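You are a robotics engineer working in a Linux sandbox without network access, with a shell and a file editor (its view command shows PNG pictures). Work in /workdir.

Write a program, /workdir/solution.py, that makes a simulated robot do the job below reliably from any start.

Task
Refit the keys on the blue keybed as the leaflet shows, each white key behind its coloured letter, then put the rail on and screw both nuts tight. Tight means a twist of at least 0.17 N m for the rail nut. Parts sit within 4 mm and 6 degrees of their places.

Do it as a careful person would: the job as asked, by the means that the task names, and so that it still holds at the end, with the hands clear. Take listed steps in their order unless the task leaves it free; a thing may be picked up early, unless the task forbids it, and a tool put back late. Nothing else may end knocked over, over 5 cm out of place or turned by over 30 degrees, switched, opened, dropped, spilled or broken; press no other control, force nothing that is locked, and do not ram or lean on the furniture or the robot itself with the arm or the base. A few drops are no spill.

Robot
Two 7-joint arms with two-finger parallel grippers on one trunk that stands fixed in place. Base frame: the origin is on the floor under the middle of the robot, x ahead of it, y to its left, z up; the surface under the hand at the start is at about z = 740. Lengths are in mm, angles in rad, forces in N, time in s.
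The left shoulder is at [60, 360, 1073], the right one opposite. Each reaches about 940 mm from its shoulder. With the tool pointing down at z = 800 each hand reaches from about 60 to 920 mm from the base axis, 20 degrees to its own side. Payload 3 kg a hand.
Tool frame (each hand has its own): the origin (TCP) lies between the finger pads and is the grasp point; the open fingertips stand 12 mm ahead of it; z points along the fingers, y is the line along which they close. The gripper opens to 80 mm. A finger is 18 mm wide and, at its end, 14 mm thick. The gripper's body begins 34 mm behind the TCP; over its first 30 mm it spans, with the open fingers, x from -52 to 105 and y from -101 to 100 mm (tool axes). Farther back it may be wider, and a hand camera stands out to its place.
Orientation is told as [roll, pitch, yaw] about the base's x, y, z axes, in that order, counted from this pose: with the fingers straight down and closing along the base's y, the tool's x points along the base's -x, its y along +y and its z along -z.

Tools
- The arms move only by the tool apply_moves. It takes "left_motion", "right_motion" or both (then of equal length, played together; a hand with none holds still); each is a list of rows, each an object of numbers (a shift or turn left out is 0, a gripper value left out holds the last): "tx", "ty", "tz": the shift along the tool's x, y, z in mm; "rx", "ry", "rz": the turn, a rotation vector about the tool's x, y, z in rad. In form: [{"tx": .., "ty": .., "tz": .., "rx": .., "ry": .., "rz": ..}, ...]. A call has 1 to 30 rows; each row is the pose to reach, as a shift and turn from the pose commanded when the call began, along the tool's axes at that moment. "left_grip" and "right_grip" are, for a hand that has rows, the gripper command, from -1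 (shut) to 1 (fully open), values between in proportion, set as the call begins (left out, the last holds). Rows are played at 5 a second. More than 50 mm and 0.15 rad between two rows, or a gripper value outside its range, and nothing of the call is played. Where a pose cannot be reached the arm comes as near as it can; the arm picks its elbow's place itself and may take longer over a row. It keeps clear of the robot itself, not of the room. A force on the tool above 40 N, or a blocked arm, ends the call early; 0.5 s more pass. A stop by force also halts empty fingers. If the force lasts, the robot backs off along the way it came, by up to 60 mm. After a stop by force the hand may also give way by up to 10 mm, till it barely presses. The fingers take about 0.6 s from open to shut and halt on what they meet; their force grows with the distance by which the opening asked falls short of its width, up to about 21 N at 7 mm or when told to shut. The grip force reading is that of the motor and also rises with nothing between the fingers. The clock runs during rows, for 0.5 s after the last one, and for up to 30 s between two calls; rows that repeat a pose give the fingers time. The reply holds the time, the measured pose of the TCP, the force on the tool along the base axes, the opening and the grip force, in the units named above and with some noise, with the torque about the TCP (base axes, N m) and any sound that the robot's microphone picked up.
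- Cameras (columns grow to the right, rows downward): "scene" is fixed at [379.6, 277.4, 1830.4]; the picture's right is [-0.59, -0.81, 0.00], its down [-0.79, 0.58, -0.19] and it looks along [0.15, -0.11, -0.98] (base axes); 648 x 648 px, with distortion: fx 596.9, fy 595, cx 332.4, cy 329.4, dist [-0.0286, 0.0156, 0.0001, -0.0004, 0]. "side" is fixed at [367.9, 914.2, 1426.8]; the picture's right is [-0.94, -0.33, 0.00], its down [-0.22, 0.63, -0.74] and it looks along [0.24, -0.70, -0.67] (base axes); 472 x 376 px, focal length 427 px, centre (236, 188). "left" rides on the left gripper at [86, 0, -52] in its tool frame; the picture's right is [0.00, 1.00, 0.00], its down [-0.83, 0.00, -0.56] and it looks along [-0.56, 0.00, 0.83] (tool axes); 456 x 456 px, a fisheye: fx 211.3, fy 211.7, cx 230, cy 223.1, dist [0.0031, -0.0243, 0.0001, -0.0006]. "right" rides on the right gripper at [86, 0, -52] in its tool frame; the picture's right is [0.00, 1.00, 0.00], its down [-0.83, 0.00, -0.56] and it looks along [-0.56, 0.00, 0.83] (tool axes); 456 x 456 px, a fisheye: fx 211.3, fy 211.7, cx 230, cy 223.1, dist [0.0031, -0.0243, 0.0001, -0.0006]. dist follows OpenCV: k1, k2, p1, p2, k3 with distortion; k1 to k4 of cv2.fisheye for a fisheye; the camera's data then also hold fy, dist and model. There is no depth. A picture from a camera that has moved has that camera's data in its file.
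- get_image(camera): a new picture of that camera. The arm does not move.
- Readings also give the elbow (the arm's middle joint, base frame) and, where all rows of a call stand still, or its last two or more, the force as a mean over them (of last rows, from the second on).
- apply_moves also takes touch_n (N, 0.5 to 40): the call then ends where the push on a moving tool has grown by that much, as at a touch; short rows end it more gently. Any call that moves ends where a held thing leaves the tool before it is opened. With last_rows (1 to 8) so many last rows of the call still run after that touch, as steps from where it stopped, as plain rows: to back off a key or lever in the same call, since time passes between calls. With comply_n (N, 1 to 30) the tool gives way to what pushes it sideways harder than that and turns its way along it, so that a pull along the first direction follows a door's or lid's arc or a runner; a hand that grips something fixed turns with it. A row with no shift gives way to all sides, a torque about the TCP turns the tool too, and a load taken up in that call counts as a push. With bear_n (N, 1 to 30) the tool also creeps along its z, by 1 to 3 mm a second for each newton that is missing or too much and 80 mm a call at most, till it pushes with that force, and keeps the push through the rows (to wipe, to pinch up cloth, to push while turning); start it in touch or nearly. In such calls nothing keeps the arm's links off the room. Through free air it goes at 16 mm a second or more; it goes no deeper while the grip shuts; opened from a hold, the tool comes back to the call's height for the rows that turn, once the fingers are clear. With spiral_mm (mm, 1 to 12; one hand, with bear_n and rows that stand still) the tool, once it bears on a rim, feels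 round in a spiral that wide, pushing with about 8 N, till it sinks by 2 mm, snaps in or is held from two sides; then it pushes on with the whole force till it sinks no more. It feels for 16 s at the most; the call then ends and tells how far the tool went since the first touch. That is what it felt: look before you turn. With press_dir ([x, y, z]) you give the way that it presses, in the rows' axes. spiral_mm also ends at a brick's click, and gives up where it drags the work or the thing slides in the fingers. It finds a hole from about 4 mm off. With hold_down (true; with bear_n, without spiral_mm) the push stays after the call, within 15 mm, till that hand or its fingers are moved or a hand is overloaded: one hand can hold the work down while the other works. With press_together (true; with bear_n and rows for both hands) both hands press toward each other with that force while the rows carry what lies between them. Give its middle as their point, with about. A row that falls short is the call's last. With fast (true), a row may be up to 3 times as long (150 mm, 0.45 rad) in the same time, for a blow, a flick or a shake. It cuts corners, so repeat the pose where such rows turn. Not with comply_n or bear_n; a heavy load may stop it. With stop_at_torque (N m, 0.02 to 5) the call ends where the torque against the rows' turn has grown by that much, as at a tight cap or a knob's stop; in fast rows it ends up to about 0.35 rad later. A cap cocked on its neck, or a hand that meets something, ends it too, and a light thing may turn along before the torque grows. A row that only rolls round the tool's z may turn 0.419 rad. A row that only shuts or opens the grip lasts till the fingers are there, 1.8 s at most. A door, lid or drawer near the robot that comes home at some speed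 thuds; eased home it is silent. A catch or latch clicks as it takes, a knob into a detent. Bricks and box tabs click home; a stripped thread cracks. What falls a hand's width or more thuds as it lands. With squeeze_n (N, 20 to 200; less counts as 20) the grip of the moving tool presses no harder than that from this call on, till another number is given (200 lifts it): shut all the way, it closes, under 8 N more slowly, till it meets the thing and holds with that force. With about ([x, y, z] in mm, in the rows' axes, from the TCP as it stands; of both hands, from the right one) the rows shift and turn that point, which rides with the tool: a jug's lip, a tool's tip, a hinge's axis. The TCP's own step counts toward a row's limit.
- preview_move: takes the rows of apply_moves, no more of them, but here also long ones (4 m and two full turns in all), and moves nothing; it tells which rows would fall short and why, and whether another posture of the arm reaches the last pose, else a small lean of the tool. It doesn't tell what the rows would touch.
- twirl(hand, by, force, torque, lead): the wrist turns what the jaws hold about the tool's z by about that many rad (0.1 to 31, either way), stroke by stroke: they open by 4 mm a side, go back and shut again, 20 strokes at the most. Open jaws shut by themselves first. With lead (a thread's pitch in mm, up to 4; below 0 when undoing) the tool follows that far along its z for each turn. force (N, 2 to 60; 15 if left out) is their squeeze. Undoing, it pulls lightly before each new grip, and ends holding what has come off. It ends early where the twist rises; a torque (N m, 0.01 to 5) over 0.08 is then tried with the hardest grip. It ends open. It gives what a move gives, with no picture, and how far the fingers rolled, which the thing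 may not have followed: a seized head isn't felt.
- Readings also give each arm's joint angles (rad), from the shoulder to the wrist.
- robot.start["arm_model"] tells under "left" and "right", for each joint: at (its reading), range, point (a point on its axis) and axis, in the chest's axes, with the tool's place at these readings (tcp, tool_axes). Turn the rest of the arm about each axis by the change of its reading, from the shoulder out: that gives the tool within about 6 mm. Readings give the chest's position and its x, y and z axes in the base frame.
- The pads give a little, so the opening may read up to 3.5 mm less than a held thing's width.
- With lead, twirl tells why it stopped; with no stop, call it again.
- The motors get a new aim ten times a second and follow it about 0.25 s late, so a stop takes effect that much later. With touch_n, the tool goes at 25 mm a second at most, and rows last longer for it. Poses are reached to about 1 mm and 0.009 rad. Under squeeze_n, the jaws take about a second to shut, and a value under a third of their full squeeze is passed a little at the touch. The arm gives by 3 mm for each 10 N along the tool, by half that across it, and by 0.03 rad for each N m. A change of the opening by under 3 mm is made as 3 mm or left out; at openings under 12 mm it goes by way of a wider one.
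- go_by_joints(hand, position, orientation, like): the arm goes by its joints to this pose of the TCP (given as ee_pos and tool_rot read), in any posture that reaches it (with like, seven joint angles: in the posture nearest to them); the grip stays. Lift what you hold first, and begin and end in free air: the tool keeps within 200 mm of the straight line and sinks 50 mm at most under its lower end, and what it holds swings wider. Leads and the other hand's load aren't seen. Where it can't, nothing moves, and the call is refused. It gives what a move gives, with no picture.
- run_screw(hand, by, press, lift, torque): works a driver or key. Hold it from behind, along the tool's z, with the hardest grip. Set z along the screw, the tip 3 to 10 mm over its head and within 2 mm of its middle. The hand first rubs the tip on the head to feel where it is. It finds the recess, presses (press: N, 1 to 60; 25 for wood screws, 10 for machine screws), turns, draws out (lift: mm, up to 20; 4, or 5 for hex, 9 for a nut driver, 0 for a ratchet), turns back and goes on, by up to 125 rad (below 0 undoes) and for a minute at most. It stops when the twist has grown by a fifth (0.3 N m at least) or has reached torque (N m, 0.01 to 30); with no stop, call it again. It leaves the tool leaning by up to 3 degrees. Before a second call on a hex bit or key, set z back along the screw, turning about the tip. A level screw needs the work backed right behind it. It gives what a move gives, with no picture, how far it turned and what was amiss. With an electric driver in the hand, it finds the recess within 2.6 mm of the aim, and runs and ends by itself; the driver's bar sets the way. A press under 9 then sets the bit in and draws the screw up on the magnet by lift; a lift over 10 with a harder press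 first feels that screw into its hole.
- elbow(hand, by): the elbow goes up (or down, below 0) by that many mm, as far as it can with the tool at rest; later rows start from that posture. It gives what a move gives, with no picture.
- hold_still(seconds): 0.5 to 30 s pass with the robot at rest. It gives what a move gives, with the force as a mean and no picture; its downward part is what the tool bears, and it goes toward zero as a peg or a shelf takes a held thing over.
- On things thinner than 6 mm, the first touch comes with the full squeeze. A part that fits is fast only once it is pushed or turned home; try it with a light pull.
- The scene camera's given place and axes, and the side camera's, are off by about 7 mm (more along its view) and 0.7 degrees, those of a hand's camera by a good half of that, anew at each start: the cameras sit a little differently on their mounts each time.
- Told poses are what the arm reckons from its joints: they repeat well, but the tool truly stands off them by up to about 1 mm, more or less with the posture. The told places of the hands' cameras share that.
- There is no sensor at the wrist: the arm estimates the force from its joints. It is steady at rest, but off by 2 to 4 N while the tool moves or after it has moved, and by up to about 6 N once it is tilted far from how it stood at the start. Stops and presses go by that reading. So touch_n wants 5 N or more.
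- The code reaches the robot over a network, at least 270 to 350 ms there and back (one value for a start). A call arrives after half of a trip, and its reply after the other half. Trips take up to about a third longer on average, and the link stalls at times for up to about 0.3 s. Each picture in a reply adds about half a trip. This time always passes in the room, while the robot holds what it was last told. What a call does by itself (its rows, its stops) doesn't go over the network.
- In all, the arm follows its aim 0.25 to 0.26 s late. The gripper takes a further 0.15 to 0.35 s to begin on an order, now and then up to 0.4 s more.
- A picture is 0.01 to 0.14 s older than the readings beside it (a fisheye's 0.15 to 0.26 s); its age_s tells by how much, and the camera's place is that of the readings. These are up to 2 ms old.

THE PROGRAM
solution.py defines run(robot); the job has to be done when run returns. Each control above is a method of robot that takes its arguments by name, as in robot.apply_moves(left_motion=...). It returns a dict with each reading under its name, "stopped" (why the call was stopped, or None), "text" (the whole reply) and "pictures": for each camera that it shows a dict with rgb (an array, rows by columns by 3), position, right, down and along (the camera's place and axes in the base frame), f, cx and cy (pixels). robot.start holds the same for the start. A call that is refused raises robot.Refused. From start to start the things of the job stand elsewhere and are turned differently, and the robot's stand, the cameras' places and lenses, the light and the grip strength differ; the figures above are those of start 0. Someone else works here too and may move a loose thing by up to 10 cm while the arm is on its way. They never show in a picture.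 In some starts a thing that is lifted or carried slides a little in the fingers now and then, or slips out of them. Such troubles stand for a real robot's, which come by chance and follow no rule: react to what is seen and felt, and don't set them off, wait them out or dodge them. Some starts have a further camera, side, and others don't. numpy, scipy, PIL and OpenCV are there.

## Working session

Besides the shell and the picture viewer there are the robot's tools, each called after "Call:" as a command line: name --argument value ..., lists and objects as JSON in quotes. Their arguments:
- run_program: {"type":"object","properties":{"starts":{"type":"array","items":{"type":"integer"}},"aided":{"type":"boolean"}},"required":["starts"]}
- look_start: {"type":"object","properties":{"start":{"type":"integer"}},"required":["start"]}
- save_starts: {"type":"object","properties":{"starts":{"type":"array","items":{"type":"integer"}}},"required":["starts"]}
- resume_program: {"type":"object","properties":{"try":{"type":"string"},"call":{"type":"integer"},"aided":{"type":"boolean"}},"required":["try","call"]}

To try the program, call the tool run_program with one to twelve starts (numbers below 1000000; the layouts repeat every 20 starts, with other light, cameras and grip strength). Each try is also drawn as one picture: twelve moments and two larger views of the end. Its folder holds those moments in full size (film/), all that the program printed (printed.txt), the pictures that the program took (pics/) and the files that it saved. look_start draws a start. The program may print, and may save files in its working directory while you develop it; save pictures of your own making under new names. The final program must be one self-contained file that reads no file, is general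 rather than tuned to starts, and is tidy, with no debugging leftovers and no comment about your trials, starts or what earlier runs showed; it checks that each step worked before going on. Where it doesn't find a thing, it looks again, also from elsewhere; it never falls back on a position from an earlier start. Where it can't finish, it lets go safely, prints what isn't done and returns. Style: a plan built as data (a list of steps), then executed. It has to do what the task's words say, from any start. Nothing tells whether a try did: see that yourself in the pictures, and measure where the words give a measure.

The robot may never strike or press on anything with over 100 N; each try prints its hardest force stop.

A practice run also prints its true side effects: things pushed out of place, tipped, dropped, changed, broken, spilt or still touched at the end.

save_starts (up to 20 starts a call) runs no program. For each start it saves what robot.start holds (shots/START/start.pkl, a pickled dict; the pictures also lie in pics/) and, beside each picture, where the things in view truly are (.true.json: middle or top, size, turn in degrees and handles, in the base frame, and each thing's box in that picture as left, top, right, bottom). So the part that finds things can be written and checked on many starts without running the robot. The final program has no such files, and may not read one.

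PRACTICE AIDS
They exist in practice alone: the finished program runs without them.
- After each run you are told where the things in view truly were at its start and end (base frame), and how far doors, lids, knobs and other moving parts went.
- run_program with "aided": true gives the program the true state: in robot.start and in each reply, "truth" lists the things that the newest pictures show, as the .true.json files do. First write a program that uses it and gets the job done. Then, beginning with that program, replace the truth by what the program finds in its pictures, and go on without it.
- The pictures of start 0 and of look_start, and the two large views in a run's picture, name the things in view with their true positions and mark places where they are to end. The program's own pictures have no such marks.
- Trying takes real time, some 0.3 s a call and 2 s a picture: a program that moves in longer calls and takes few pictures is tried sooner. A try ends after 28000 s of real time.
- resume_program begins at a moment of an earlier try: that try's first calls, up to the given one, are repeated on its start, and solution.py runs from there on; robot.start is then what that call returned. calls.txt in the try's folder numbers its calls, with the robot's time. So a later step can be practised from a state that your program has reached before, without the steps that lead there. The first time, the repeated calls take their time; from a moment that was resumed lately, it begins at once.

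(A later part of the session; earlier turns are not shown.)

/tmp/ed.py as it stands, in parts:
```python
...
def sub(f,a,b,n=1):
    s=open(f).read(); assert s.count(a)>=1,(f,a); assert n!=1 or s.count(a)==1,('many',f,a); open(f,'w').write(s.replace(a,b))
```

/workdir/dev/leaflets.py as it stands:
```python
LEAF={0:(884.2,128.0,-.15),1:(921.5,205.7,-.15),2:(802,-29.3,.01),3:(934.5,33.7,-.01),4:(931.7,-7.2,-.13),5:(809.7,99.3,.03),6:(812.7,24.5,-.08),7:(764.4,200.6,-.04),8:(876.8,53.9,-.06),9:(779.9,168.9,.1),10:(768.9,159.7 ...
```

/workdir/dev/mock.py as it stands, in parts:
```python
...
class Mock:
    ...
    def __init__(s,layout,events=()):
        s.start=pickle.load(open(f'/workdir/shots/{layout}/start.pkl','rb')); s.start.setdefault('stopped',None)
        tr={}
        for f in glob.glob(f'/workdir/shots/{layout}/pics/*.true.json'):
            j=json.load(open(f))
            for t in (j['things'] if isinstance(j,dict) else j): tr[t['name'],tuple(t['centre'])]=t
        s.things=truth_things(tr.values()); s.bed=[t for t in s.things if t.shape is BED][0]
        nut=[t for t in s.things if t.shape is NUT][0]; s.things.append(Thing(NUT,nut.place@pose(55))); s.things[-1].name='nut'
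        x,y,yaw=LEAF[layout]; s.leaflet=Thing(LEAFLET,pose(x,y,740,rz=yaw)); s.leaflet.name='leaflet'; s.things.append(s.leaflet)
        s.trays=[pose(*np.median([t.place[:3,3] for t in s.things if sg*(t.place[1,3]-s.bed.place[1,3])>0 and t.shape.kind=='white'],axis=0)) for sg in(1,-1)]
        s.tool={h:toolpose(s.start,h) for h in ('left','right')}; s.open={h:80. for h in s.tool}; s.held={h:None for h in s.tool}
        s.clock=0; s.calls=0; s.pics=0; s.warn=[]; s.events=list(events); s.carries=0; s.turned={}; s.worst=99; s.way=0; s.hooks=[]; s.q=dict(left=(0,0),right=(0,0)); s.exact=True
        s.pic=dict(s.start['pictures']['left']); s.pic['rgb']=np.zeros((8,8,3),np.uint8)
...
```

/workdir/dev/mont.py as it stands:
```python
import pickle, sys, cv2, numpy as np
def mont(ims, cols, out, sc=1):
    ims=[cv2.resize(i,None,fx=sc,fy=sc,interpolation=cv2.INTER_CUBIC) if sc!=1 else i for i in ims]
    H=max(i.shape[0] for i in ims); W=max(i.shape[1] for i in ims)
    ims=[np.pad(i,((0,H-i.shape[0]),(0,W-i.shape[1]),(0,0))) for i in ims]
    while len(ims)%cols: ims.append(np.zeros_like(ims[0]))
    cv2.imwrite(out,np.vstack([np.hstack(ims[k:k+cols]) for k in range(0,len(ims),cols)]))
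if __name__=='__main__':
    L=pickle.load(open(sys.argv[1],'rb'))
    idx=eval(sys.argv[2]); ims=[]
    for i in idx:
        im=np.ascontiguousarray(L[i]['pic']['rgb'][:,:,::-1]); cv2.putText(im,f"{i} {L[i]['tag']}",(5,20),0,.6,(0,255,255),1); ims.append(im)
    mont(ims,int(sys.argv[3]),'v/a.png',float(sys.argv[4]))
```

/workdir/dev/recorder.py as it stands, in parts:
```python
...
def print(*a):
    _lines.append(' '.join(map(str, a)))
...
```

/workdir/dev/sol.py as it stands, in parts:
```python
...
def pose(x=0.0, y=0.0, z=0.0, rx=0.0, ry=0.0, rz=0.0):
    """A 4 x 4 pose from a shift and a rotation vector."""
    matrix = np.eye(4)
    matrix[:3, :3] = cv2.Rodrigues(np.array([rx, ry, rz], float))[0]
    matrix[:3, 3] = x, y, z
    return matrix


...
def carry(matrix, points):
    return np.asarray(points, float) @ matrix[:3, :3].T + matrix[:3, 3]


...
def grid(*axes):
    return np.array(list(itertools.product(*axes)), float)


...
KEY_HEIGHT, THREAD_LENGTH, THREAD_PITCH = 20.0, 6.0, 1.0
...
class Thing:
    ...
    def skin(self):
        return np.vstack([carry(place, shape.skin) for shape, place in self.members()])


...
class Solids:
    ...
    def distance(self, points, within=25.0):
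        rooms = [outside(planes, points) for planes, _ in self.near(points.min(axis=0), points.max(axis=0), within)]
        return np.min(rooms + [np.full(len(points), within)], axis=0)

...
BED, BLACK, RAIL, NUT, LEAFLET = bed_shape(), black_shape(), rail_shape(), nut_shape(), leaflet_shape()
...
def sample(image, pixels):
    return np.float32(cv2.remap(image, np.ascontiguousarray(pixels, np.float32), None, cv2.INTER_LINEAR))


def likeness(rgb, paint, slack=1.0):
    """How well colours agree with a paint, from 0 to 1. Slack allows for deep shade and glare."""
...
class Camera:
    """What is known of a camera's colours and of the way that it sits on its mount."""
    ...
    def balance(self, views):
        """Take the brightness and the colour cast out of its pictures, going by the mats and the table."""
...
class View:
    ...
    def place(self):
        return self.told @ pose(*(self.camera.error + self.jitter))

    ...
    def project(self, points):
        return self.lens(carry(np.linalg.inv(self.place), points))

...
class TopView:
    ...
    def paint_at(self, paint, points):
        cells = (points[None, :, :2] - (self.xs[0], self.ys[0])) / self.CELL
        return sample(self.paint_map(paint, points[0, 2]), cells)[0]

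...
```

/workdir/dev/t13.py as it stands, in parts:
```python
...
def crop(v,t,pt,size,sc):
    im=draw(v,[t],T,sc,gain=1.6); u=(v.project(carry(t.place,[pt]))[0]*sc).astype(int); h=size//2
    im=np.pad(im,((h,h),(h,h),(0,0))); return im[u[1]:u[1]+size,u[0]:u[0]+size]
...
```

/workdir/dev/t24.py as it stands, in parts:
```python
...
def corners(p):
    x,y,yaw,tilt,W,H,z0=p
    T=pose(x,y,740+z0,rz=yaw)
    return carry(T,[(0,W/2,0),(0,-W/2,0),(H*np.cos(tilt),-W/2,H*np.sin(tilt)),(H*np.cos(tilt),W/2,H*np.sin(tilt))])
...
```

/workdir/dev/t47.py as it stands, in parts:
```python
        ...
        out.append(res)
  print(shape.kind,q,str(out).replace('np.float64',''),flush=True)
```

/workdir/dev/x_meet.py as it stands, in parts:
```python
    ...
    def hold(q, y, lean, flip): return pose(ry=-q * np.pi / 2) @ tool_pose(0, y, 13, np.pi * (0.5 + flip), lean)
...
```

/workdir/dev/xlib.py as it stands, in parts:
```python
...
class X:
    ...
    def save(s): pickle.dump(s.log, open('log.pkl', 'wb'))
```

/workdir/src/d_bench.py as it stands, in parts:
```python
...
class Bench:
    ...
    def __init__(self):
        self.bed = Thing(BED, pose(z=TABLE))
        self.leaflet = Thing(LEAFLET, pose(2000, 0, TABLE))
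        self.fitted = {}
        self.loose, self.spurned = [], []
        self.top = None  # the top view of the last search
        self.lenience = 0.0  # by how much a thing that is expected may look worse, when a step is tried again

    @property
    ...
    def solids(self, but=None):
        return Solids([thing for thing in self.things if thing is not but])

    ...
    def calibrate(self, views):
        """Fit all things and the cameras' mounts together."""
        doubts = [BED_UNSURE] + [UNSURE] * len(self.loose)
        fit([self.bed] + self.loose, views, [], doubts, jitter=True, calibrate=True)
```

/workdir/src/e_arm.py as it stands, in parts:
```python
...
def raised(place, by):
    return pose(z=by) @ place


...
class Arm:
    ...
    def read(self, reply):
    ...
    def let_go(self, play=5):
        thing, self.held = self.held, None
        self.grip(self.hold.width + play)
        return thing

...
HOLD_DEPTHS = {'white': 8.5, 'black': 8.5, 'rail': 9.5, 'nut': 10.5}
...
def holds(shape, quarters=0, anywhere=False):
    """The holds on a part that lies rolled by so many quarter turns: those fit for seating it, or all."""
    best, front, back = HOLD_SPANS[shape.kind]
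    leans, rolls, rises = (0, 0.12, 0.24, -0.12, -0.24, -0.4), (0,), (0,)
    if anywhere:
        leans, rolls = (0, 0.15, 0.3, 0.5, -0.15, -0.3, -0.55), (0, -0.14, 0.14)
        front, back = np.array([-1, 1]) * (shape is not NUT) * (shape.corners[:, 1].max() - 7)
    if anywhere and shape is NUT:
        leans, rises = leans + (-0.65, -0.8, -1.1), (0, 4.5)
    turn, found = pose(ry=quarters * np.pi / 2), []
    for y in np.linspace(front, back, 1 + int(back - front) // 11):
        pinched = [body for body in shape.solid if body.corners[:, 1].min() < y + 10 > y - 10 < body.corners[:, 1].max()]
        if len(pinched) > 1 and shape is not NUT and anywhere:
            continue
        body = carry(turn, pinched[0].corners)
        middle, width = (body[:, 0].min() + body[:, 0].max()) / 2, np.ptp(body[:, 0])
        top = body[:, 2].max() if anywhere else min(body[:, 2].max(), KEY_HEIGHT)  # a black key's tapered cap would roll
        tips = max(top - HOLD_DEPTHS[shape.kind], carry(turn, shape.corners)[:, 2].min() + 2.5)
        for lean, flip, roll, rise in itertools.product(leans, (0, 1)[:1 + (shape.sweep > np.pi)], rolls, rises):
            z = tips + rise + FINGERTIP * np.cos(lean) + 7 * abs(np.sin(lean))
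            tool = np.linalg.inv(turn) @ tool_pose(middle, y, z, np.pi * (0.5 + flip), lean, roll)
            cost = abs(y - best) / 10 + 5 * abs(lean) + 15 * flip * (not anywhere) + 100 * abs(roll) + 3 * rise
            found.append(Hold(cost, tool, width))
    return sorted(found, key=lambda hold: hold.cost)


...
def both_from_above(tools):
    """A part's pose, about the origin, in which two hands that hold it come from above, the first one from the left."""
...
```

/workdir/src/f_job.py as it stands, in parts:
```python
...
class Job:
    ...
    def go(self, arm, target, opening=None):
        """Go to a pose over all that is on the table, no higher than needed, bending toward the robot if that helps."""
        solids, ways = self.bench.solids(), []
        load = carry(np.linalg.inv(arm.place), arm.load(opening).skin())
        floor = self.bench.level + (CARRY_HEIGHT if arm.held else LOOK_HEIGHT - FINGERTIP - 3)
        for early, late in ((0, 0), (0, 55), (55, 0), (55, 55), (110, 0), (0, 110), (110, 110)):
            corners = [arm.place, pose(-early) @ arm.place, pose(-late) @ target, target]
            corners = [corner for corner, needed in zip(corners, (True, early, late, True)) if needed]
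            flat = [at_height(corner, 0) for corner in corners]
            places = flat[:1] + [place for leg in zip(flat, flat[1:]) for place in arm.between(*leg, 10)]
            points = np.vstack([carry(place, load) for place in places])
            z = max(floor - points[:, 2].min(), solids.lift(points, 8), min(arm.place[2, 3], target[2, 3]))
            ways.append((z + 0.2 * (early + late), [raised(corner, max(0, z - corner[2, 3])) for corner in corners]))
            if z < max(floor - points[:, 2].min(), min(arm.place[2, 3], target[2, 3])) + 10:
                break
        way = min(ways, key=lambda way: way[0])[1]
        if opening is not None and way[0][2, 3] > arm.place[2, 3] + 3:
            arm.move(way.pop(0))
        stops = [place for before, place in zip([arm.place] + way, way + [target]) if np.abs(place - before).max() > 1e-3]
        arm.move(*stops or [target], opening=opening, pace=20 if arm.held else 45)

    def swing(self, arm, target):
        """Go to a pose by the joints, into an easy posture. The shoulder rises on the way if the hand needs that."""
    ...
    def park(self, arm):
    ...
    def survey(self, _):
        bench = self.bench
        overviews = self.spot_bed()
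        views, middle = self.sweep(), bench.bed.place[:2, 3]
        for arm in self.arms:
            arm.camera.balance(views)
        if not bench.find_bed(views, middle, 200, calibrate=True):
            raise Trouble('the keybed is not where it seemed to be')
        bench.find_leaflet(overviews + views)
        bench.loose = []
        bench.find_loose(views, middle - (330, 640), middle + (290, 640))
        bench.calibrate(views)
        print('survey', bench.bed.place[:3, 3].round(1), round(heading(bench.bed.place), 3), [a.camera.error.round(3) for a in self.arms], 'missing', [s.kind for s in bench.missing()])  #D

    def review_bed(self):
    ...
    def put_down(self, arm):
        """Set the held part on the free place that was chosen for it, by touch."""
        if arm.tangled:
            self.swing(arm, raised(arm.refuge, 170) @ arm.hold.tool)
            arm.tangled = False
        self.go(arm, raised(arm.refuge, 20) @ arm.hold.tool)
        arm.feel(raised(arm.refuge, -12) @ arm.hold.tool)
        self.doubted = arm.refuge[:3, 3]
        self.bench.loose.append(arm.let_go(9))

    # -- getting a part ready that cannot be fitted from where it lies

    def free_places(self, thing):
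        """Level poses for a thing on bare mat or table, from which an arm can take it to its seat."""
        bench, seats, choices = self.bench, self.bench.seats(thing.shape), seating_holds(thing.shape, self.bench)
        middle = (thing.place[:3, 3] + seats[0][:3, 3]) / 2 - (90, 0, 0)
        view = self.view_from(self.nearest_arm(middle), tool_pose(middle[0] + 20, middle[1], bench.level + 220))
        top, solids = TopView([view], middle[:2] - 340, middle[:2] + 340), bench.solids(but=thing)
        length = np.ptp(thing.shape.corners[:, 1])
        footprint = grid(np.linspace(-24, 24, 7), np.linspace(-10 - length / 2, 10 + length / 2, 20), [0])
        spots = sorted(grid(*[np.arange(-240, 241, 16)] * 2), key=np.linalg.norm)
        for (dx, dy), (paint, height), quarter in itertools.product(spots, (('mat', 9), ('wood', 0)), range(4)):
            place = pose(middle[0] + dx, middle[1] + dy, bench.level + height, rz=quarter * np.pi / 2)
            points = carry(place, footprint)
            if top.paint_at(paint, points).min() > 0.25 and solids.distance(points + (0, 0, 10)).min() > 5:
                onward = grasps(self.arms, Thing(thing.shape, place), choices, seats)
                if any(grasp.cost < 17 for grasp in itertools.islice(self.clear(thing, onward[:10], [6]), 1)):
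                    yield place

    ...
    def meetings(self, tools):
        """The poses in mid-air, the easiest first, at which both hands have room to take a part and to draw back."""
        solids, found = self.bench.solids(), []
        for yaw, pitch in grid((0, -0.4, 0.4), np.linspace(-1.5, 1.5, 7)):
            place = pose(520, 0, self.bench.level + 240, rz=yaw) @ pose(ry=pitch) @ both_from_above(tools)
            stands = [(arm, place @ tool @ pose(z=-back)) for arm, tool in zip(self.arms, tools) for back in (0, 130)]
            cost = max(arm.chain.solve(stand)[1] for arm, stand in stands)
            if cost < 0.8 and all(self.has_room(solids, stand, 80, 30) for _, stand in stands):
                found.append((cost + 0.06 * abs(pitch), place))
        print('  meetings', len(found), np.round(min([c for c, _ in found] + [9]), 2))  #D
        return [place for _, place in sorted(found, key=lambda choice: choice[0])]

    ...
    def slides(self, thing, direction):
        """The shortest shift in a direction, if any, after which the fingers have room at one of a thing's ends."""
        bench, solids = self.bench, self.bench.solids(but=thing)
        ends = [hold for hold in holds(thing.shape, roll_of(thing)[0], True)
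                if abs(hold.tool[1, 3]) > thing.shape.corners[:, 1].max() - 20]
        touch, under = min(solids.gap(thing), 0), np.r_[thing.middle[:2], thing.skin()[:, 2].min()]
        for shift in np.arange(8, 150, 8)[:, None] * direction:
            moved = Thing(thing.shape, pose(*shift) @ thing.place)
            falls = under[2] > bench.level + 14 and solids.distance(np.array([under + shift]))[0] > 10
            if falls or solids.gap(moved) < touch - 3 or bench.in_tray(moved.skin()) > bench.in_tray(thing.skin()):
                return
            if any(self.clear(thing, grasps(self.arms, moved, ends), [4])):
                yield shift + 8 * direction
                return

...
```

Call:
run_program --starts '[251,252,247,253,248,256]' --aided true

```text
start 251: the program ran to its end; ended at 1013 s after 459 calls; force stops 0; side effects: none; picture: runs/029_start251/film.png
truly, at the start (base frame, mm): blue keybed middle [604.0, 214.0, 781.0], turned -88.0 degrees; red dot key middle [520.0, -77.0, 759.0], turned -90.0 degrees; black key middle [576.0, 570.0, 764.0], turned -96.0 degrees; orange dot key middle [523.0, 530.0, 759.0], turned -92.0 degrees; black key middle [546.0, -30.0, 764.0], turned -90.0 degrees; yellow dot key middle [517.0, 389.0, 759.0], turned -92.0 degrees; green dot key middle [520.0, -217.0, 759.0], turned -90.0 degrees; black key middle [545.0, 435.0, 764.0], turned -92.0 degrees; teal dot key middle [526.0, 624.0, 759.0], turned -92.0 degrees; black key middle [546.0, -171.0, 764.0], turned -90.0 degrees; blue dot key middle [520.0, 17.0, 759.0], turned -90.0 degrees; black key middle [680.0, -44.0, 764.0], turned 0.0 degrees; purple dot key middle [520.0, -124.0, 759.0], turned -90.0 degrees; pink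 dot key middle [521.0, 483.0, 759.0], turned -92.0 degrees; key rail middle [682.0, 501.0, 763.0], turned -92.0 degrees; rail nut middle [680.0, -160.0, 756.0], turned -90.0 degrees
truly, at the end (base frame, mm): blue keybed middle [604.0, 214.0, 781.0], turned -88.0 degrees; red dot key middle [390.0, -45.0, 750.0], turned 0.0 degrees; black key middle [576.0, 570.0, 764.0], turned -96.0 degrees; orange dot key middle [523.0, 530.0, 759.0], turned -92.0 degrees; black key middle [509.0, 4.0, 764.0], turned 91.0 degrees; yellow dot key middle [517.0, 389.0, 759.0], turned -92.0 degrees; green dot key middle [521.0, -218.0, 759.0], turned -90.0 degrees; black key middle [545.0, 435.0, 764.0], turned -92.0 degrees; teal dot key middle [526.0, 624.0, 759.0], turned -92.0 degrees; black key middle [547.0, -171.0, 764.0], turned -90.0 degrees; blue dot key middle [428.0, 162.0, 750.0], turned 0.0 degrees; black key middle [681.0, -44.0, 764.0], turned 0.0 degrees; purple dot key middle [521.0, -124.0, 759.0], turned -90.0 degrees; pink dot key middle [521.0, 483.0, 759.0], turned -92.0 degrees; key rail middle [682.0, 501.0, 763.0], turned -92.0 degrees; rail nut middle [461.0, 292.0, 747.0], turned -158.0 degrees
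RIGHTED: white
RIGHTED: black
RIGHTED: nut
RIGHTED: white
RIGHTED: black
RIGHTED: white
real 1336 cpu 206

start 252: the program ran to its end; ended at 782 s after 350 calls; force stops 0; side effects: none; picture: runs/029_start252/film.png
truly, at the start (base frame, mm): blue keybed middle [560.0, -17.0, 781.0], turned -91.0 degrees; red dot key middle [520.0, -277.0, 759.0], turned -90.0 degrees; black key middle [527.0, 369.0, 764.0], turned -91.0 degrees; orange dot key middle [499.0, 323.0, 759.0], turned -91.0 degrees; black key middle [546.0, -230.0, 764.0], turned -90.0 degrees; yellow dot key middle [496.0, 182.0, 759.0], turned -91.0 degrees; green dot key middle [520.0, -417.0, 759.0], turned -90.0 degrees; black key middle [523.0, 228.0, 764.0], turned -91.0 degrees; teal dot key middle [502.0, 417.0, 759.0], turned -91.0 degrees; black key middle [533.0, -375.0, 764.0], turned 92.0 degrees; blue dot key middle [520.0, -183.0, 759.0], turned -90.0 degrees; black key middle [680.0, -244.0, 764.0], turned 0.0 degrees; purple dot key middle [520.0, -324.0, 759.0], turned -90.0 degrees; pink dot key middle [498.0, 276.0, 759.0], turned -91.0 degrees; key rail middle [659.0, 296.0, 763.0], turned -91.0 degrees; rail nut middle [680.0, -360.0, 756.0], turned -90.0 degrees
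truly, at the end (base frame, mm): blue keybed middle [560.0, -17.0, 781.0], turned -91.0 degrees; red dot key middle [520.0, -277.0, 759.0], turned -90.0 degrees; black key middle [527.0, 369.0, 764.0], turned -91.0 degrees; orange dot key middle [499.0, 323.0, 759.0], turned -91.0 degrees; black key middle [546.0, -230.0, 764.0], turned -90.0 degrees; yellow dot key middle [412.0, 22.0, 750.0], turned 0.0 degrees; green dot key middle [520.0, -418.0, 759.0], turned -90.0 degrees; black key middle [470.0, 135.0, 755.0], turned 91.0 degrees; teal dot key middle [502.0, 417.0, 759.0], turned -91.0 degrees; black key middle [533.0, -375.0, 764.0], turned 92.0 degrees; blue dot key middle [399.0, -322.0, 750.0], turned -1.0 degrees; black key middle [680.0, -244.0, 764.0], turned 0.0 degrees; purple dot key middle [520.0, -324.0, 759.0], turned -90.0 degrees; pink dot key middle [498.0, 276.0, 759.0], turned -91.0 degrees; key rail middle [659.0, 296.0, 763.0], turned -91.0 degrees; rail nut middle [680.0, -360.0, 756.0], turned -90.0 degrees
RIGHTED: white
RIGHTED: black
scene trouble: no way to lay it over
RIGHTED: white
scene trouble: the right arm cannot reach its aim
RIGHTED: white
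real 1002 cpu 196

start 247: the program ran to its end; ended at 1128 s after 464 calls; force stops 0; side effects: kb black3 on the floor; kb nut0 on the floor; picture: runs/029_start247/film.png
truly, at the start (base frame, mm): blue keybed middle [587.0, 197.0, 781.0], turned 8.0 degrees; red dot key middle [510.0, -78.0, 759.0], turned -90.0 degrees; black key middle [529.0, 568.0, 764.0], turned -90.0 degrees; orange dot key middle [503.0, 521.0, 759.0], turned -90.0 degrees; black key middle [536.0, -31.0, 764.0], turned -90.0 degrees; yellow dot key middle [504.0, 380.0, 759.0], turned -90.0 degrees; green dot key middle [509.0, -219.0, 759.0], turned -90.0 degrees; black key middle [530.0, 427.0, 764.0], turned -90.0 degrees; teal dot key middle [503.0, 615.0, 759.0], turned -90.0 degrees; black key middle [536.0, -172.0, 764.0], turned -90.0 degrees; blue dot key middle [510.0, 16.0, 759.0], turned -90.0 degrees; black key middle [670.0, -46.0, 764.0], turned 0.0 degrees; purple dot key middle [510.0, -125.0, 759.0], turned -90.0 degrees; pink dot key middle [504.0, 474.0, 759.0], turned -90.0 degrees; key rail middle [663.0, 498.0, 763.0], turned -90.0 degrees; rail nut middle [670.0, -162.0, 756.0], turned -90.0 degrees
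truly, at the end (base frame, mm): blue keybed middle [587.0, 197.0, 781.0], turned 8.0 degrees; red dot key middle [515.0, -42.0, 759.0], turned 91.0 degrees; black key middle [529.0, 568.0, 764.0], turned -90.0 degrees; orange dot key middle [503.0, 521.0, 759.0], turned -90.0 degrees; black key middle [277.0, 57.0, 6.0], turned -115.0 degrees; yellow dot key middle [504.0, 380.0, 759.0], turned -90.0 degrees; green dot key middle [509.0, -219.0, 759.0], turned -90.0 degrees; black key middle [530.0, 427.0, 764.0], turned -90.0 degrees; teal dot key middle [503.0, 615.0, 759.0], turned -90.0 degrees; black key middle [536.0, -172.0, 764.0], turned -90.0 degrees; blue dot key middle [427.0, 133.0, 754.0], turned 0.0 degrees; black key middle [385.0, 76.0, 755.0], turned 1.0 degrees; purple dot key middle [510.0, -125.0, 759.0], turned -90.0 degrees; pink dot key middle [504.0, 474.0, 759.0], turned -90.0 degrees; key rail middle [663.0, 498.0, 763.0], turned -90.0 degrees; rail nut middle [336.0, 133.0, 7.0], turned 143.0 degrees
RIGHTED: white
RIGHTED: black
RIGHTED: nut
RIGHTED: white
NOT RIGHTED: black
RIGHTED: white
real 1449 cpu 342

start 253: the program ran to its end; ended at 865 s after 397 calls; force stops 0; side effects: none; picture: runs/029_start253/film.png
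truly, at the start (base frame, mm): blue keybed middle [738.0, 111.0, 781.0], turned -93.0 degrees; red dot key middle [672.0, -179.0, 759.0], turned -92.0 degrees; black key middle [696.0, 470.0, 764.0], turned -90.0 degrees; orange dot key middle [670.0, 423.0, 759.0], turned -90.0 degrees; black key middle [701.0, -134.0, 764.0], turned -92.0 degrees; yellow dot key middle [670.0, 282.0, 759.0], turned -90.0 degrees; green dot key middle [666.0, -320.0, 759.0], turned -92.0 degrees; black key middle [696.0, 329.0, 764.0], turned -90.0 degrees; teal dot key middle [704.0, 532.0, 759.0], turned -87.0 degrees; black key middle [694.0, -274.0, 764.0], turned -92.0 degrees; blue dot key middle [677.0, -85.0, 759.0], turned -92.0 degrees; black key middle [834.0, -154.0, 764.0], turned -2.0 degrees; purple dot key middle [670.0, -226.0, 759.0], turned -92.0 degrees; pink dot key middle [670.0, 376.0, 759.0], turned -90.0 degrees; key rail middle [830.0, 400.0, 763.0], turned -90.0 degrees; rail nut middle [829.0, -270.0, 756.0], turned -92.0 degrees
truly, at the end (base frame, mm): blue keybed middle [738.0, 111.0, 781.0], turned -93.0 degrees; red dot key middle [672.0, -179.0, 759.0], turned -92.0 degrees; black key middle [696.0, 470.0, 764.0], turned -90.0 degrees; orange dot key middle [670.0, 423.0, 759.0], turned -90.0 degrees; black key middle [551.0, 188.0, 755.0], turned 0.0 degrees; yellow dot key middle [670.0, 282.0, 759.0], turned -90.0 degrees; green dot key middle [666.0, -320.0, 759.0], turned -92.0 degrees; black key middle [696.0, 329.0, 764.0], turned -90.0 degrees; teal dot key middle [704.0, 532.0, 759.0], turned -87.0 degrees; black key middle [694.0, -274.0, 764.0], turned -92.0 degrees; blue dot key middle [687.0, -105.0, 759.0], turned 90.0 degrees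; black key middle [834.0, -153.0, 764.0], turned -2.0 degrees; purple dot key middle [670.0, -226.0, 759.0], turned -92.0 degrees; pink dot key middle [670.0, 376.0, 759.0], turned -90.0 degrees; key rail middle [830.0, 400.0, 763.0], turned -90.0 degrees; rail nut middle [660.0, -35.0, 747.0], turned -3.0 degrees
RIGHTED: white
RIGHTED: black
RIGHTED: nut
RIGHTED: white
scene trouble: the fingers did not close on the part
RIGHTED: white
real 1097 cpu 183

start 248: the program ran to its end; ended at 745 s after 328 calls; force stops 0; side effects: none; picture: runs/029_start248/film.png
truly, at the start (base frame, mm): blue keybed middle [659.0, 51.0, 781.0], turned -99.0 degrees; red dot key middle [619.0, -227.0, 759.0], turned -94.0 degrees; black key middle [646.0, 421.0, 764.0], turned -90.0 degrees; orange dot key middle [620.0, 374.0, 759.0], turned -90.0 degrees; black key middle [648.0, -182.0, 764.0], turned -94.0 degrees; yellow dot key middle [620.0, 233.0, 759.0], turned -90.0 degrees; green dot key middle [610.0, -368.0, 759.0], turned -94.0 degrees; black key middle [646.0, 280.0, 764.0], turned -90.0 degrees; teal dot key middle [620.0, 468.0, 759.0], turned -90.0 degrees; black key middle [639.0, -323.0, 764.0], turned -94.0 degrees; blue dot key middle [625.0, -134.0, 759.0], turned -94.0 degrees; black key middle [780.0, -205.0, 764.0], turned -4.0 degrees; purple dot key middle [616.0, -274.0, 759.0], turned -94.0 degrees; pink dot key middle [620.0, 327.0, 759.0], turned -90.0 degrees; key rail middle [780.0, 350.0, 763.0], turned -90.0 degrees; rail nut middle [773.0, -320.0, 756.0], turned -94.0 degrees
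truly, at the end (base frame, mm): blue keybed middle [659.0, 51.0, 781.0], turned -99.0 degrees; red dot key middle [619.0, -227.0, 759.0], turned -94.0 degrees; black key middle [646.0, 421.0, 764.0], turned -90.0 degrees; orange dot key middle [620.0, 374.0, 759.0], turned -90.0 degrees; black key middle [634.0, -185.0, 764.0], turned -98.0 degrees; yellow dot key middle [619.0, 234.0, 759.0], turned -90.0 degrees; green dot key middle [610.0, -368.0, 759.0], turned -94.0 degrees; black key middle [646.0, 280.0, 764.0], turned -90.0 degrees; teal dot key middle [620.0, 468.0, 759.0], turned -90.0 degrees; black key middle [639.0, -323.0, 764.0], turned -94.0 degrees; blue dot key middle [491.0, 189.0, 750.0], turned 0.0 degrees; black key middle [780.0, -205.0, 764.0], turned -4.0 degrees; purple dot key middle [616.0, -274.0, 759.0], turned -94.0 degrees; pink dot key middle [620.0, 327.0, 759.0], turned -90.0 degrees; key rail middle [780.0, 350.0, 763.0], turned -90.0 degrees; rail nut middle [515.0, 70.0, 747.0], turned 66.0 degrees
RIGHTED: white
scene trouble: the part slipped out of the fingers
RIGHTED: nut
RIGHTED: white
scene trouble: the fingers did not close on the part
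scene trouble: the part slipped out of the fingers
real 960 cpu 159

start 256: the program ran to its end; ended at 692 s after 296 calls; force stops 0; side effects: kb white5 on the floor; picture: runs/029_start256/film.png
truly, at the start (base frame, mm): blue keybed middle [555.0, 59.0, 781.0], turned -95.0 degrees; red dot key middle [520.0, -227.0, 759.0], turned -90.0 degrees; black key middle [540.0, 427.0, 764.0], turned -89.0 degrees; orange dot key middle [515.0, 379.0, 759.0], turned -89.0 degrees; black key middle [546.0, -180.0, 764.0], turned -90.0 degrees; yellow dot key middle [518.0, 238.0, 759.0], turned -89.0 degrees; green dot key middle [520.0, -368.0, 759.0], turned -90.0 degrees; black key middle [543.0, 286.0, 764.0], turned -89.0 degrees; teal dot key middle [513.0, 473.0, 759.0], turned -89.0 degrees; black key middle [546.0, -321.0, 764.0], turned -90.0 degrees; blue dot key middle [520.0, -133.0, 759.0], turned -90.0 degrees; black key middle [680.0, -194.0, 764.0], turned 0.0 degrees; purple dot key middle [520.0, -274.0, 759.0], turned -90.0 degrees; pink dot key middle [516.0, 332.0, 759.0], turned -89.0 degrees; key rail middle [675.0, 359.0, 763.0], turned -89.0 degrees; rail nut middle [680.0, -310.0, 756.0], turned -90.0 degrees
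truly, at the end (base frame, mm): blue keybed middle [555.0, 59.0, 781.0], turned -95.0 degrees; red dot key middle [520.0, -227.0, 759.0], turned -90.0 degrees; black key middle [540.0, 427.0, 764.0], turned -89.0 degrees; orange dot key middle [515.0, 379.0, 759.0], turned -89.0 degrees; black key middle [546.0, -180.0, 764.0], turned -90.0 degrees; yellow dot key middle [518.0, 238.0, 759.0], turned -89.0 degrees; green dot key middle [520.0, -368.0, 759.0], turned -90.0 degrees; black key middle [543.0, 286.0, 764.0], turned -89.0 degrees; teal dot key middle [513.0, 473.0, 759.0], turned -89.0 degrees; black key middle [546.0, -321.0, 764.0], turned -90.0 degrees; blue dot key middle [406.0, 56.0, 9.0], turned 45.0 degrees; black key middle [666.0, -172.0, 764.0], turned 11.0 degrees; purple dot key middle [520.0, -274.0, 759.0], turned -90.0 degrees; pink dot key middle [516.0, 332.0, 759.0], turned -89.0 degrees; key rail middle [675.0, 359.0, 763.0], turned -89.0 degrees; rail nut middle [489.0, -84.0, 747.0], turned -158.0 degrees
RIGHTED: white
scene trouble: no way to lay it over
RIGHTED: nut
RIGHTED: white
scene trouble: the part slipped out of the fingers
scene trouble: the part is not where it was
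real 908 cpu 164
```

```bash
cd /workdir; grep -h "  joints" runs/029_*/log.txt | awk '{print $(NF-1)}' | sort -n | uniq -c | tail -5; grep -h "  swing" runs/029_*/log.txt | sort | uniq -c; for r in 247 256 248 252 253; do echo == $r; grep -v "found False\|  meetings\|  elbow" runs/029_start$r/log.txt | grep -B4 -A1 -E "trouble|SHORT|left the tool|NOT RIGHTED" | sed -E 's/stopped in row ([0-9]+) \((left|right) hand\): the force on the tool changed by as much.*(\[[^]]*\])$/touch \3/; s/np.float64//g' | cut -c1-150 | head -48; done
```

```text
      4 0.1
      7 0.11
      1 0.14
      1 0.15
      1 0.74
     15   swing left room 30 lift -0.0
     82   swing left room 30 lift 0.0
      9   swing left room 30 lift 0.2
     16   swing right room 30 lift -0.0
     87   swing right room 30 lift 0.0
      6   swing right room 30 lift 0.2
== 247
  look again [337.04  -47.772 746.389]
  look again [337.04  -47.772 746.389]
  look again [337.04  -47.772 746.389]
  look again [337.04  -47.772 746.389]
NOT RIGHTED: black
SCENE white 2 930
== 256
  STOP right [394.6  63.3 765.2] touch [-2.3, 1.4, 1.1]
  STOP right [394.7  62.8 765.2] touch [0.5, 1.8, 2.9]
RIGHTED: white
SCENE black 3 254
scene trouble: no way to lay it over
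  look again [393.959 145.718 739.241]
--
  pick right moved [ 0.44   0.568  0.596 -0.001  0.    -0.009] match 0.81 hold [  0.   -57.   -34.1    0.     0.     1.57] spare 36
  between [ 0.353 -0.32   0.745 -0.002 -0.02   0.   ] 0.9
  grip 10.4 25.9
  swing right room 30 lift 0.0
  STOP right [ 674.2 -241.   902.7] stopped (right hand): the held thing left the tool; the commanded pose is now the measured one [-0.4, -0.8, 0.8]
scene trouble: the part slipped out of the fingers
  swing right room 30 lift 0.0
--
  joints right [-0.344 -0.415 -0.187  2.634 -0.089  0.915 -0.459] off 0.01 636
  look again [ 665.654 -183.7    869.696]
  found True black [ 666. -171.  750.] roll -0.02 pitch -0.0 50 0.94 0.98
SCENE white 2 647
scene trouble: the part is not where it was
  look again [318.009 -43.658 740.313]
== 248
SCENE black 3 254
  pick left moved [-0.682 -0.072  0.109  0.001 -0.004  0.001] match 0.67 hold [  0.   -57.   -34.1    0.11  -0.11  -1.57] spare 61
  between [ 1.055  0.474  0.07   0.001 -0.012 -0.014] 0.73
  grip 10.5 28.6
  STOP left [ 592.3 -177.1  909.3] stopped in row 7 (left hand): the held thing left the tool; the commanded pose is now the measured one [-1.3, -0.5,
scene trouble: the part slipped out of the fingers
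  look again [ 649.099 -181.015  874.346]
--
  swing right room 30 lift 0.0
  joints right [ 0.031 -0.098 -0.087  2.307  0.592  1.201 -0.511] off 0.05 666
  joints right [-0.175 -0.251 -0.117  2.466  0.25   1.061 -0.485] off 0.01 668
  joints right [-0.356 -0.412 -0.173  2.634 -0.086  0.913 -0.464] off 0.0 670
scene trouble: the fingers did not close on the part
  swing left room 30 lift 0.0
--
SCENE white 2 694
  pick left moved [ 0.165 -0.445  0.506 -0.002 -0.    -0.001] match 0.98 hold [ -4.7    5.53 -25.03  -0.24   0.24   1.56] spare 71
  between [ 0.159 -0.288 -0.131 -0.     0.003  0.   ] 0.67
  grip 12.2 29.1
  STOP left [625.9 228.6 868.2] stopped in row 5 (left hand): the held thing left the tool; the commanded pose is now the measured one [0.8, -2.6, 0.7
scene trouble: the part slipped out of the fingers
  look again [620.429 233.449 843.152]
== 252
  STOP right [527.1 135.2 777. ] touch [-0.9, 1.0, 2.4]
  STOP right [527.3 135.4 777. ] touch [-1.3, 1.8, 1.7]
RIGHTED: black
SCENE nut 2 392
scene trouble: no way to lay it over
  look again [469.994 134.63  739.926]
--
  STOP right [ 401.1 -239.4  765.5] touch [-0.9, -0.1, 2.7]
  STOP right [ 400.8 -239.4  765.5] touch [-0.8, 0.2, 1.1]
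RIGHTED: white
SCENE black 1 587
  SHORT right [ 87.98 -54.86 -81.71   0.21  -0.02   1.76] [ 411. -184.  886.] [-0.916, -1.723, 1.567, 2.484, 1.26, 1.578, 2.072]
  SHORT right [ 126.6   -80.21 -116.67    0.32   -0.16    2.51] [ 411. -185.  886.] [-0.922, -1.719, 1.564, 2.482, 1.255, 1.581, 2.077]
  SHORT right [ 126.44  -79.86 -116.74    0.32   -0.16    2.51] [ 411. -185.  886.] [-0.922, -1.719, 1.566, 2.482, 1.255, 1.581, 2.077]
scene trouble: the right arm cannot reach its aim
  swing right room 30 lift 0.0
== 253
  pick right moved [-0.996  0.09  -0.3   -0.    -0.     0.002] match 0.85 hold [  0.   -57.   -35.63  -0.24   0.24   1.56] spare 26
  between [ 0.772 -0.032  0.617  0.    -0.018 -0.002] 0.82
  grip 0.0 27.9
  width 0.0 12.0
scene trouble: the fingers did not close on the part
  look again [ 833.755 -155.248  749.285]
  SHORT right [ 1.82  1.11 -6.82 -0.    0.01 -0.  ] [ 831. -212.  850.] [0.239, 1.033, -0.18, 1.058, 0.518, 1.059, 1.504]
SCENE white 2 772
```

```bash
cd /workdir; for r in 247 256; do echo == $r; grep -E "SCENE|aside to|touch|changed by|found True|look again|RIGHTED|grip " runs/029_start$r/log.txt | tail -n +17 | sed -E 's/stopped in row ([0-9]+) \((left|right) hand\): the force on the tool changed by as much.*(\[[^]]*\])$/touch/; s/np.float64//g' | cut -c1-100 | uniq | awk '/SCENE/{p=($2=="nut"||$2=="black"&&$3==1||$2=="white"&&$3==3)} p' | head -50; done; python3 - <<'E'
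from PIL import Image
import glob
ims=[Image.open(sorted(glob.glob(f'runs/029_start{r}/pics/*scene.png'))[0]).convert('RGB').crop((0,100,648,560)) for r in (247,256)]
W=Image.new('RGB',(1296,460)); [W.paste(im,(648*i,0)) for i,im in enumerate(ims)]; W.save('v/a.png')
E
```

```text
== 247
SCENE nut 2 415
  grip 22.4 40.7
  grip 22.0 41.2
  STOP left [479.1   3.  764.1] touch
  STOP left [479.2   2.9 764.1] touch
  look again [479.301   3.92  763.489]
  found True nut [479.   4. 763.] roll -3.12 pitch 0.03 21 0.94 1.0
  aside to [335.513 134.734 739.889] -1.05 quarters (np.int64(2), 0.0) right [  0.     0.   -15.5   
  grip 22.0 40.8
  grip 22.0 41.3
RIGHTED: nut
SCENE white 3 560
  grip 12.2 40.5
  grip 19.2 41.4
  STOP right [427.6 -77.8 775.5] touch
  STOP right [427.4 -77.8 775.6] touch
  look again [509.494 -87.448 760.943]
  found True white [510. -87. 759.] roll -1.57 pitch 0.0 59 0.95 1.0
  aside to [512.709   5.755 748.889] -1.57 quarters (3, (0.0016267341734426122)) left [  0.   -83.  
  grip 19.2 40.9
  grip 22.4 41.1
  STOP left [429.4   6.5 774.1] touch
  STOP left [429.6   6.  773.8] touch
RIGHTED: white
SCENE black 1 711
  grip 11.9 40.9
  grip 30.1 40.7
  STOP right [383.6 -32.  759.5] touch
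  STOP right [383.3 -31.9 759.4] touch
  look again [337.04  -47.772 746.389]
NOT RIGHTED: black
== 256
SCENE nut 2 279
  grip 23.7 26.0
  grip 23.4 25.7
  STOP left [ 575.7 -139.8  765.6] touch
  STOP left [ 574.8 -139.1  765.6] touch
  look again [ 574.194 -138.768  762.843]
  found True nut [ 575. -139.  762.] roll 3.06 pitch 0.05 33 0.93 1.0
  aside to [489.098 -85.356 739.284] -1.57 quarters (np.int64(2), 0.0) right [  0.     0.   -15.5   
  grip 22.1 26.2
  STOP right [488.9 -85.8 756.4] touch
  STOP right [489.  -85.6 756.4] touch
RIGHTED: nut
SCENE white 3 438
  grip 21.8 26.3
  grip 19.4 26.7
  STOP left [395.2 184.  760.1] touch
  STOP left [394.9 184.2 760. ] touch
  look again [404.239 145.368 750.884]
  found True white [384. 145. 749.] roll 1.49 pitch -0.03 54 0.94 1.0
  aside to [317.638 -43.466 739.394] 1.57 quarters (1, (-0.08187640585113254)) right [  0.   -83.   
  grip 19.4 26.3
  grip 21.8 25.8
  STOP right [401.3 -43.7 765.2] touch
  STOP right [401.2 -43.6 765.2] touch
RIGHTED: white
SCENE black 1 602
  grip 10.4 25.9
  look again [ 665.654 -183.7    869.696]
  found True black [ 666. -171.  750.] roll -0.02 pitch -0.0 50 0.94 0.98
```

View /workdir/v/a.png

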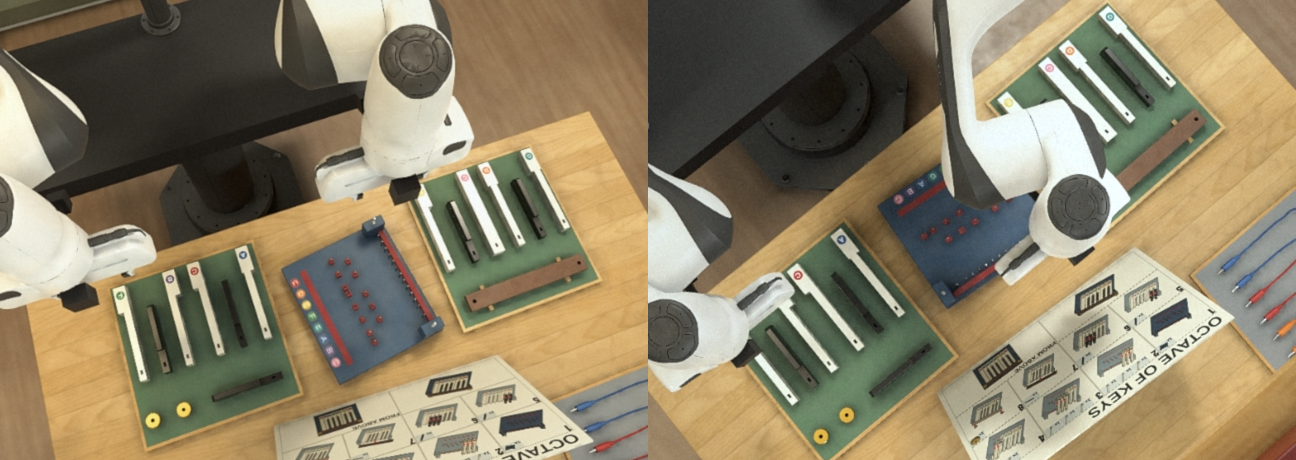

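```bash
cd /workdir/dev; cat > t48.py <<'E'
from h import *
import pickle,json
from mock import Mock
for l in range(20):
    m=Mock(l); s=m.start
    v=View(s['pictures']['scene'],Camera()); v.camera.balance([v])
    parts=[t for t in m.things if t.shape is not LEAFLET]; sk=np.vstack([t.skin() for t in parts])
    xs=np.arange(150,700,1.); b=m.bed.place[1,3]
    ys=np.arange(b-450,b+450,10)
    P=np.stack(np.meshgrid(xs,ys,[740]),-1)[:,:,0]; im=sample(v.rgb,v.project(P))
    w=likeness(im,'wood')*(im[...,0]>150)
    prof=np.mean(w>.6,axis=0); e=xs[np.argmax(prof>.3)]
    ys=np.arange(b-900,b+900,2); xs=np.arange(e+15,e+45,3); P=np.stack(np.meshgrid(xs,ys,[740]),-1)[:,:,0]; im=sample(v.rgb,v.project(P)); w=(likeness(im,'wood')*(im[...,0]>150)).mean(1)>.6
    print(l,'edge',e,'parts',round(sk[:,0].min()),'diff',round(sk[:,0].min()-e),'bed front',round(m.bed.skin()[:,0].min()-e),'sides',round(sk[:,1].min()-ys[w].min()),round(ys[w].max()-sk[:,1].max()))
E
python3 t48.py
```

```text
0 edge 454.0 parts 510 diff 56 bed front 119 sides 24 145
1 edge 504.0 parts 554 diff 50 bed front 127 sides -22 167
2 edge 408.0 parts 480 diff 72 bed front 124 sides 113 167
3 edge 516.0 parts 580 diff 64 bed front 89 sides 12 173
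4 edge 520.0 parts 553 diff 33 bed front 116 sides 48 170
5 edge 410.0 parts 467 diff 57 bed front 138 sides 154 166
6 edge 423.0 parts 480 diff 57 bed front 96 sides 181 252
7 edge 372.0 parts 413 diff 41 bed front 82 sides 150 186
8 edge 451.0 parts 519 diff 68 bed front 83 sides 67 175
9 edge 360.0 parts 402 diff 42 bed front 106 sides 138 257
10 edge 376.0 parts 430 diff 54 bed front 103 sides 172 167
11 edge 363.0 parts 427 diff 64 bed front 129 sides 95 166
12 edge 386.0 parts 406 diff 20 bed front 64 sides -22 141
13 edge 513.0 parts 576 diff 63 bed front 111 sides -66 152
14 edge 479.0 parts 496 diff 17 bed front 118 sides -289 153
15 edge 443.0 parts 500 diff 57 bed front 137 sides 408 162
16 edge 349.0 parts 423 diff 74 bed front 88 sides 185 158
17 edge 474.0 parts 511 diff 37 bed front 88 sides 173 118
18 edge 369.0 parts 415 diff 46 bed front 121 sides 27 176
19 edge 359.0 parts 413 diff 54 bed front 121 sides -1 163
```

```bash
cd /workdir; python3 - <<'E'
exec(open('/tmp/ed.py').read())
e='src/e_arm.py'; f='src/f_job.py'; d='src/d_bench.py'
sub(d,'''        self.top = None  # the top view of the last search
''','''        self.top = None  # the top view of the last search
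        self.front = None  # the x up to which there surely is table: the floor beyond its edge can look the same
''')
sub(f,'''        bench.calibrate(views)
''','''        bench.calibrate(views)
        bench.front = sorted(thing.skin()[:, 0].min() for thing in [bench.bed] + bench.loose)[:3][-1] - 32
''')
sub(f,'''            if top.paint_at(paint, points).min() > 0.25 and solids.distance(points + (0, 0, 10)).min() > 5:
''','''            if (points[:, 0].min() > bench.front and top.paint_at(paint, points).min() > 0.25
                    and solids.distance(points + (0, 0, 10)).min() > 5):
''')
sub(f,'''            falls = under[2] > bench.level + 14 and solids.distance(np.array([under + shift]))[0] > 10
''','''            falls = under[2] > bench.level + 14 and solids.distance(np.array([under + shift]))[0] > 10
            falls |= shift[0] < 0 and under[0] + shift[0] < bench.front + 15
''')
sub(f,'''        solids, found = self.bench.solids(), []
        for yaw, pitch in grid((0, -0.4, 0.4), np.linspace(-1.5, 1.5, 7)):
            place = pose(520, 0, self.bench.level + 240, rz=yaw) @ pose(ry=pitch) @ both_from_above(tools)
''','''        solids, x, found = self.bench.solids(), np.clip(self.bench.front + 110, 520, 630), []
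        for yaw, pitch in grid((0, -0.4, 0.4), np.linspace(-1.5, 1.5, 7)):
            place = pose(x, 0, self.bench.level + 240, rz=yaw) @ pose(ry=pitch) @ both_from_above(tools)
''')
sub(f,'''            self.swing(arm, raised(arm.refuge, 170) @ arm.hold.tool)
            arm.tangled = False
''','''            self.swing(arm, raised(arm.refuge, 170) @ arm.hold.tool)
''')
sub(f,'''        self.bench.loose.append(arm.let_go(9))
''','''        self.bench.loose.append(arm.let_go(9))
        if arm.tangled:
            self.park(arm)
''')
sub(e,'''    if anywhere and shape is NUT:
        leans, rises = leans + (-0.65, -0.8, -1.1), (0, 4.5)
''','''        rises = {'nut': (0, 4.5), 'black': (0, 10)}.get(shape.kind, (0,))
        leans += (-0.65, -0.8, -1.1) * (shape is NUT)
''')
sub(e,'''        top = body[:, 2].max() if anywhere else min(body[:, 2].max(), KEY_HEIGHT)  # a black key's tapered cap would roll
        tips = max(top - HOLD_DEPTHS[shape.kind], carry(turn, shape.corners)[:, 2].min() + 2.5)
        for lean, flip, roll, rise in itertools.product(leans, (0, 1)[:1 + (shape.sweep > np.pi)], rolls, rises):
''','''        top = body[:, 2].max()
        tips = min(top, KEY_HEIGHT) - HOLD_DEPTHS[shape.kind]  # a black key's tapered cap gives a poor hold
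        tips = max(tips, carry(turn, shape.corners)[:, 2].min() + 2.5)
        shallow = [rise for rise in rises if rise == 0 or tips + rise < top - 5]
        for lean, flip, roll, rise in itertools.product(leans, (0, 1)[:1 + (shape.sweep > np.pi)], rolls, shallow):
''')
E
python3 build.py lib; cat dev/m2.py; sed -n 1,12p dev/x_drop.py
```

```text
1953 lines
# mock with tumbles: m2.py seed count
from mock import *
def tumble(rng,info):
    def f(m,t):
        q=rng.choice([1,3,1,3,2] if t.shape.kind=='white' else [1,3] if t.shape is BLACK else [2,2,0] if t.shape is NUT else [0])
        for _ in range(200):
            p=pose(*t.place[:2,3]+rng.normal(size=2)*25,rz=heading(t.place)+rng.normal()*.4,ry=0)@pose(ry=q*np.pi/2); u=Thing(t.shape,p)
            u.place=raised(p,m.floor(u)-u.skin()[:,2].min())
            if Solids([o for o in m.things if o is not t]).gap(u)>1: break
        else:
            u.place=raised(u.place,Solids([o for o in m.things if o is not t]).lift(u.skin(),.5))
        t.place=u.place; info.append((t.name,int(q),t.place[:3,3].round().tolist(),round(float(heading(t.place)),1)))
    return f
def one(seed,verbose=False):
    rng=np.random.default_rng(seed); info=[]; layout=seed%20
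    k=int(rng.choice([1,3,5,8,9,11,13,14,15,16]))+(layout in(1,3,4,13,15))+(layout==4)
    return trial(layout,[(k,rng.uniform(30,260),tumble(rng,info))],tag=(seed,info),verbose=verbose)
if __name__=='__main__':
    for seed in eval(sys.argv[1]): one(seed,len(sys.argv)>2)


# ---- development only: let go of parts in mid-carry, to try the recovery
_rng = None
_drops = {}
_move = Arm.move
def _mv(self, *targets, pace=45, opening=None):
    step = _LOG_JOB[0].step
    if self.held and _drops.get(step.part) and step.action is Job.fit_part and np.linalg.norm(targets[-1][:2, 3] - self.place[:2, 3]) > 60:
        _drops[step.part] -= 1
        way = sum([self.between(a, b, pace) for a, b in zip([self.place] + list(targets), targets)], [])
        k = int(_rng.integers(2, len(way)))
```

```bash
cd /workdir; python3 - <<'E'
exec(open('/tmp/ed.py').read())
f='src/f_job.py'
sub(f,'''            corners = [corner for corner, needed in zip(corners, (True, early, late, True)) if needed]
''','''            corners = [corner for corner, needed in zip(corners, (True, early, late, True)) if needed]
            if arm.held and any(corner[0, 3] < self.bench.front + 50 for corner in corners[1:-1]):
                continue  # if the part slipped there, it could fall off the table
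''')
sub('dev/mock.py',"s.exact=True","s.exact=False")
E
bash dev/m2.sh "range(100,112)" "range(112,124)"
```

```text
(100, [('rail', 0, [784, 374, 749], 0.9)]) OK seated 16 carries 18 spare 14 cpu 19 [] []
(101, [('pink', 2, [684, 384, 769], -1.7)]) OK seated 16 carries 23 spare 13 cpu 28 [] []
(102, [('black', 1, [558, 302, 755], -0.9)]) OK seated 16 carries 19 spare 24 cpu 28 [] []
(103, [('black', 1, [710, -312, 755], -1.1)]) OK seated 16 carries 21 spare 11 cpu 37 [] []
(104, [('rail', 0, [807, 253, 749], -0.1)]) OK seated 16 carries 20 spare 13 cpu 20 [] []
(105, [('teal', 3, [553, 253, 751], -1.8)]) OK seated 16 carries 20 spare 28 cpu 27 [] []
(106, [('black', 3, [608, -325, 755], -1.2)]) OK seated 16 carries 19 spare 20 cpu 30 [] []
(107, [('yellow', 3, [517, 360, 751], -1.6)]) OK seated 16 carries 19 spare 26 cpu 28 [] []
(108, [('red', 2, [683, -102, 760], -1.6)]) OK seated 16 carries 19 spare 14 cpu 24 [] []
(109, [('black', 3, [530, 185, 794], -1.6)]) OK seated 16 carries 19 spare 39 cpu 24 [] []
(112, [('yellow', 1, [505, 25, 799], -2)]) OK seated 16 carries 19 spare 43 cpu 30 [] []
(113, [('teal', 1, [763, 574, 751], -1.3)]) FAILED seated 4 carries 6 spare 18 cpu 502 [" G: left ['hand-teal'] touch=6", " G: left ['hand-teal'] touch=15"] [' G: the part cannot be brought to its seat', ' G: the part cannot be brought to its seat', ' G: the part cannot be brought to its seat']
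(114, [('yellow', 3, [637, 203, 751], -1.5)]) OK seated 16 carries 20 spare 16 cpu 29 [] []
```

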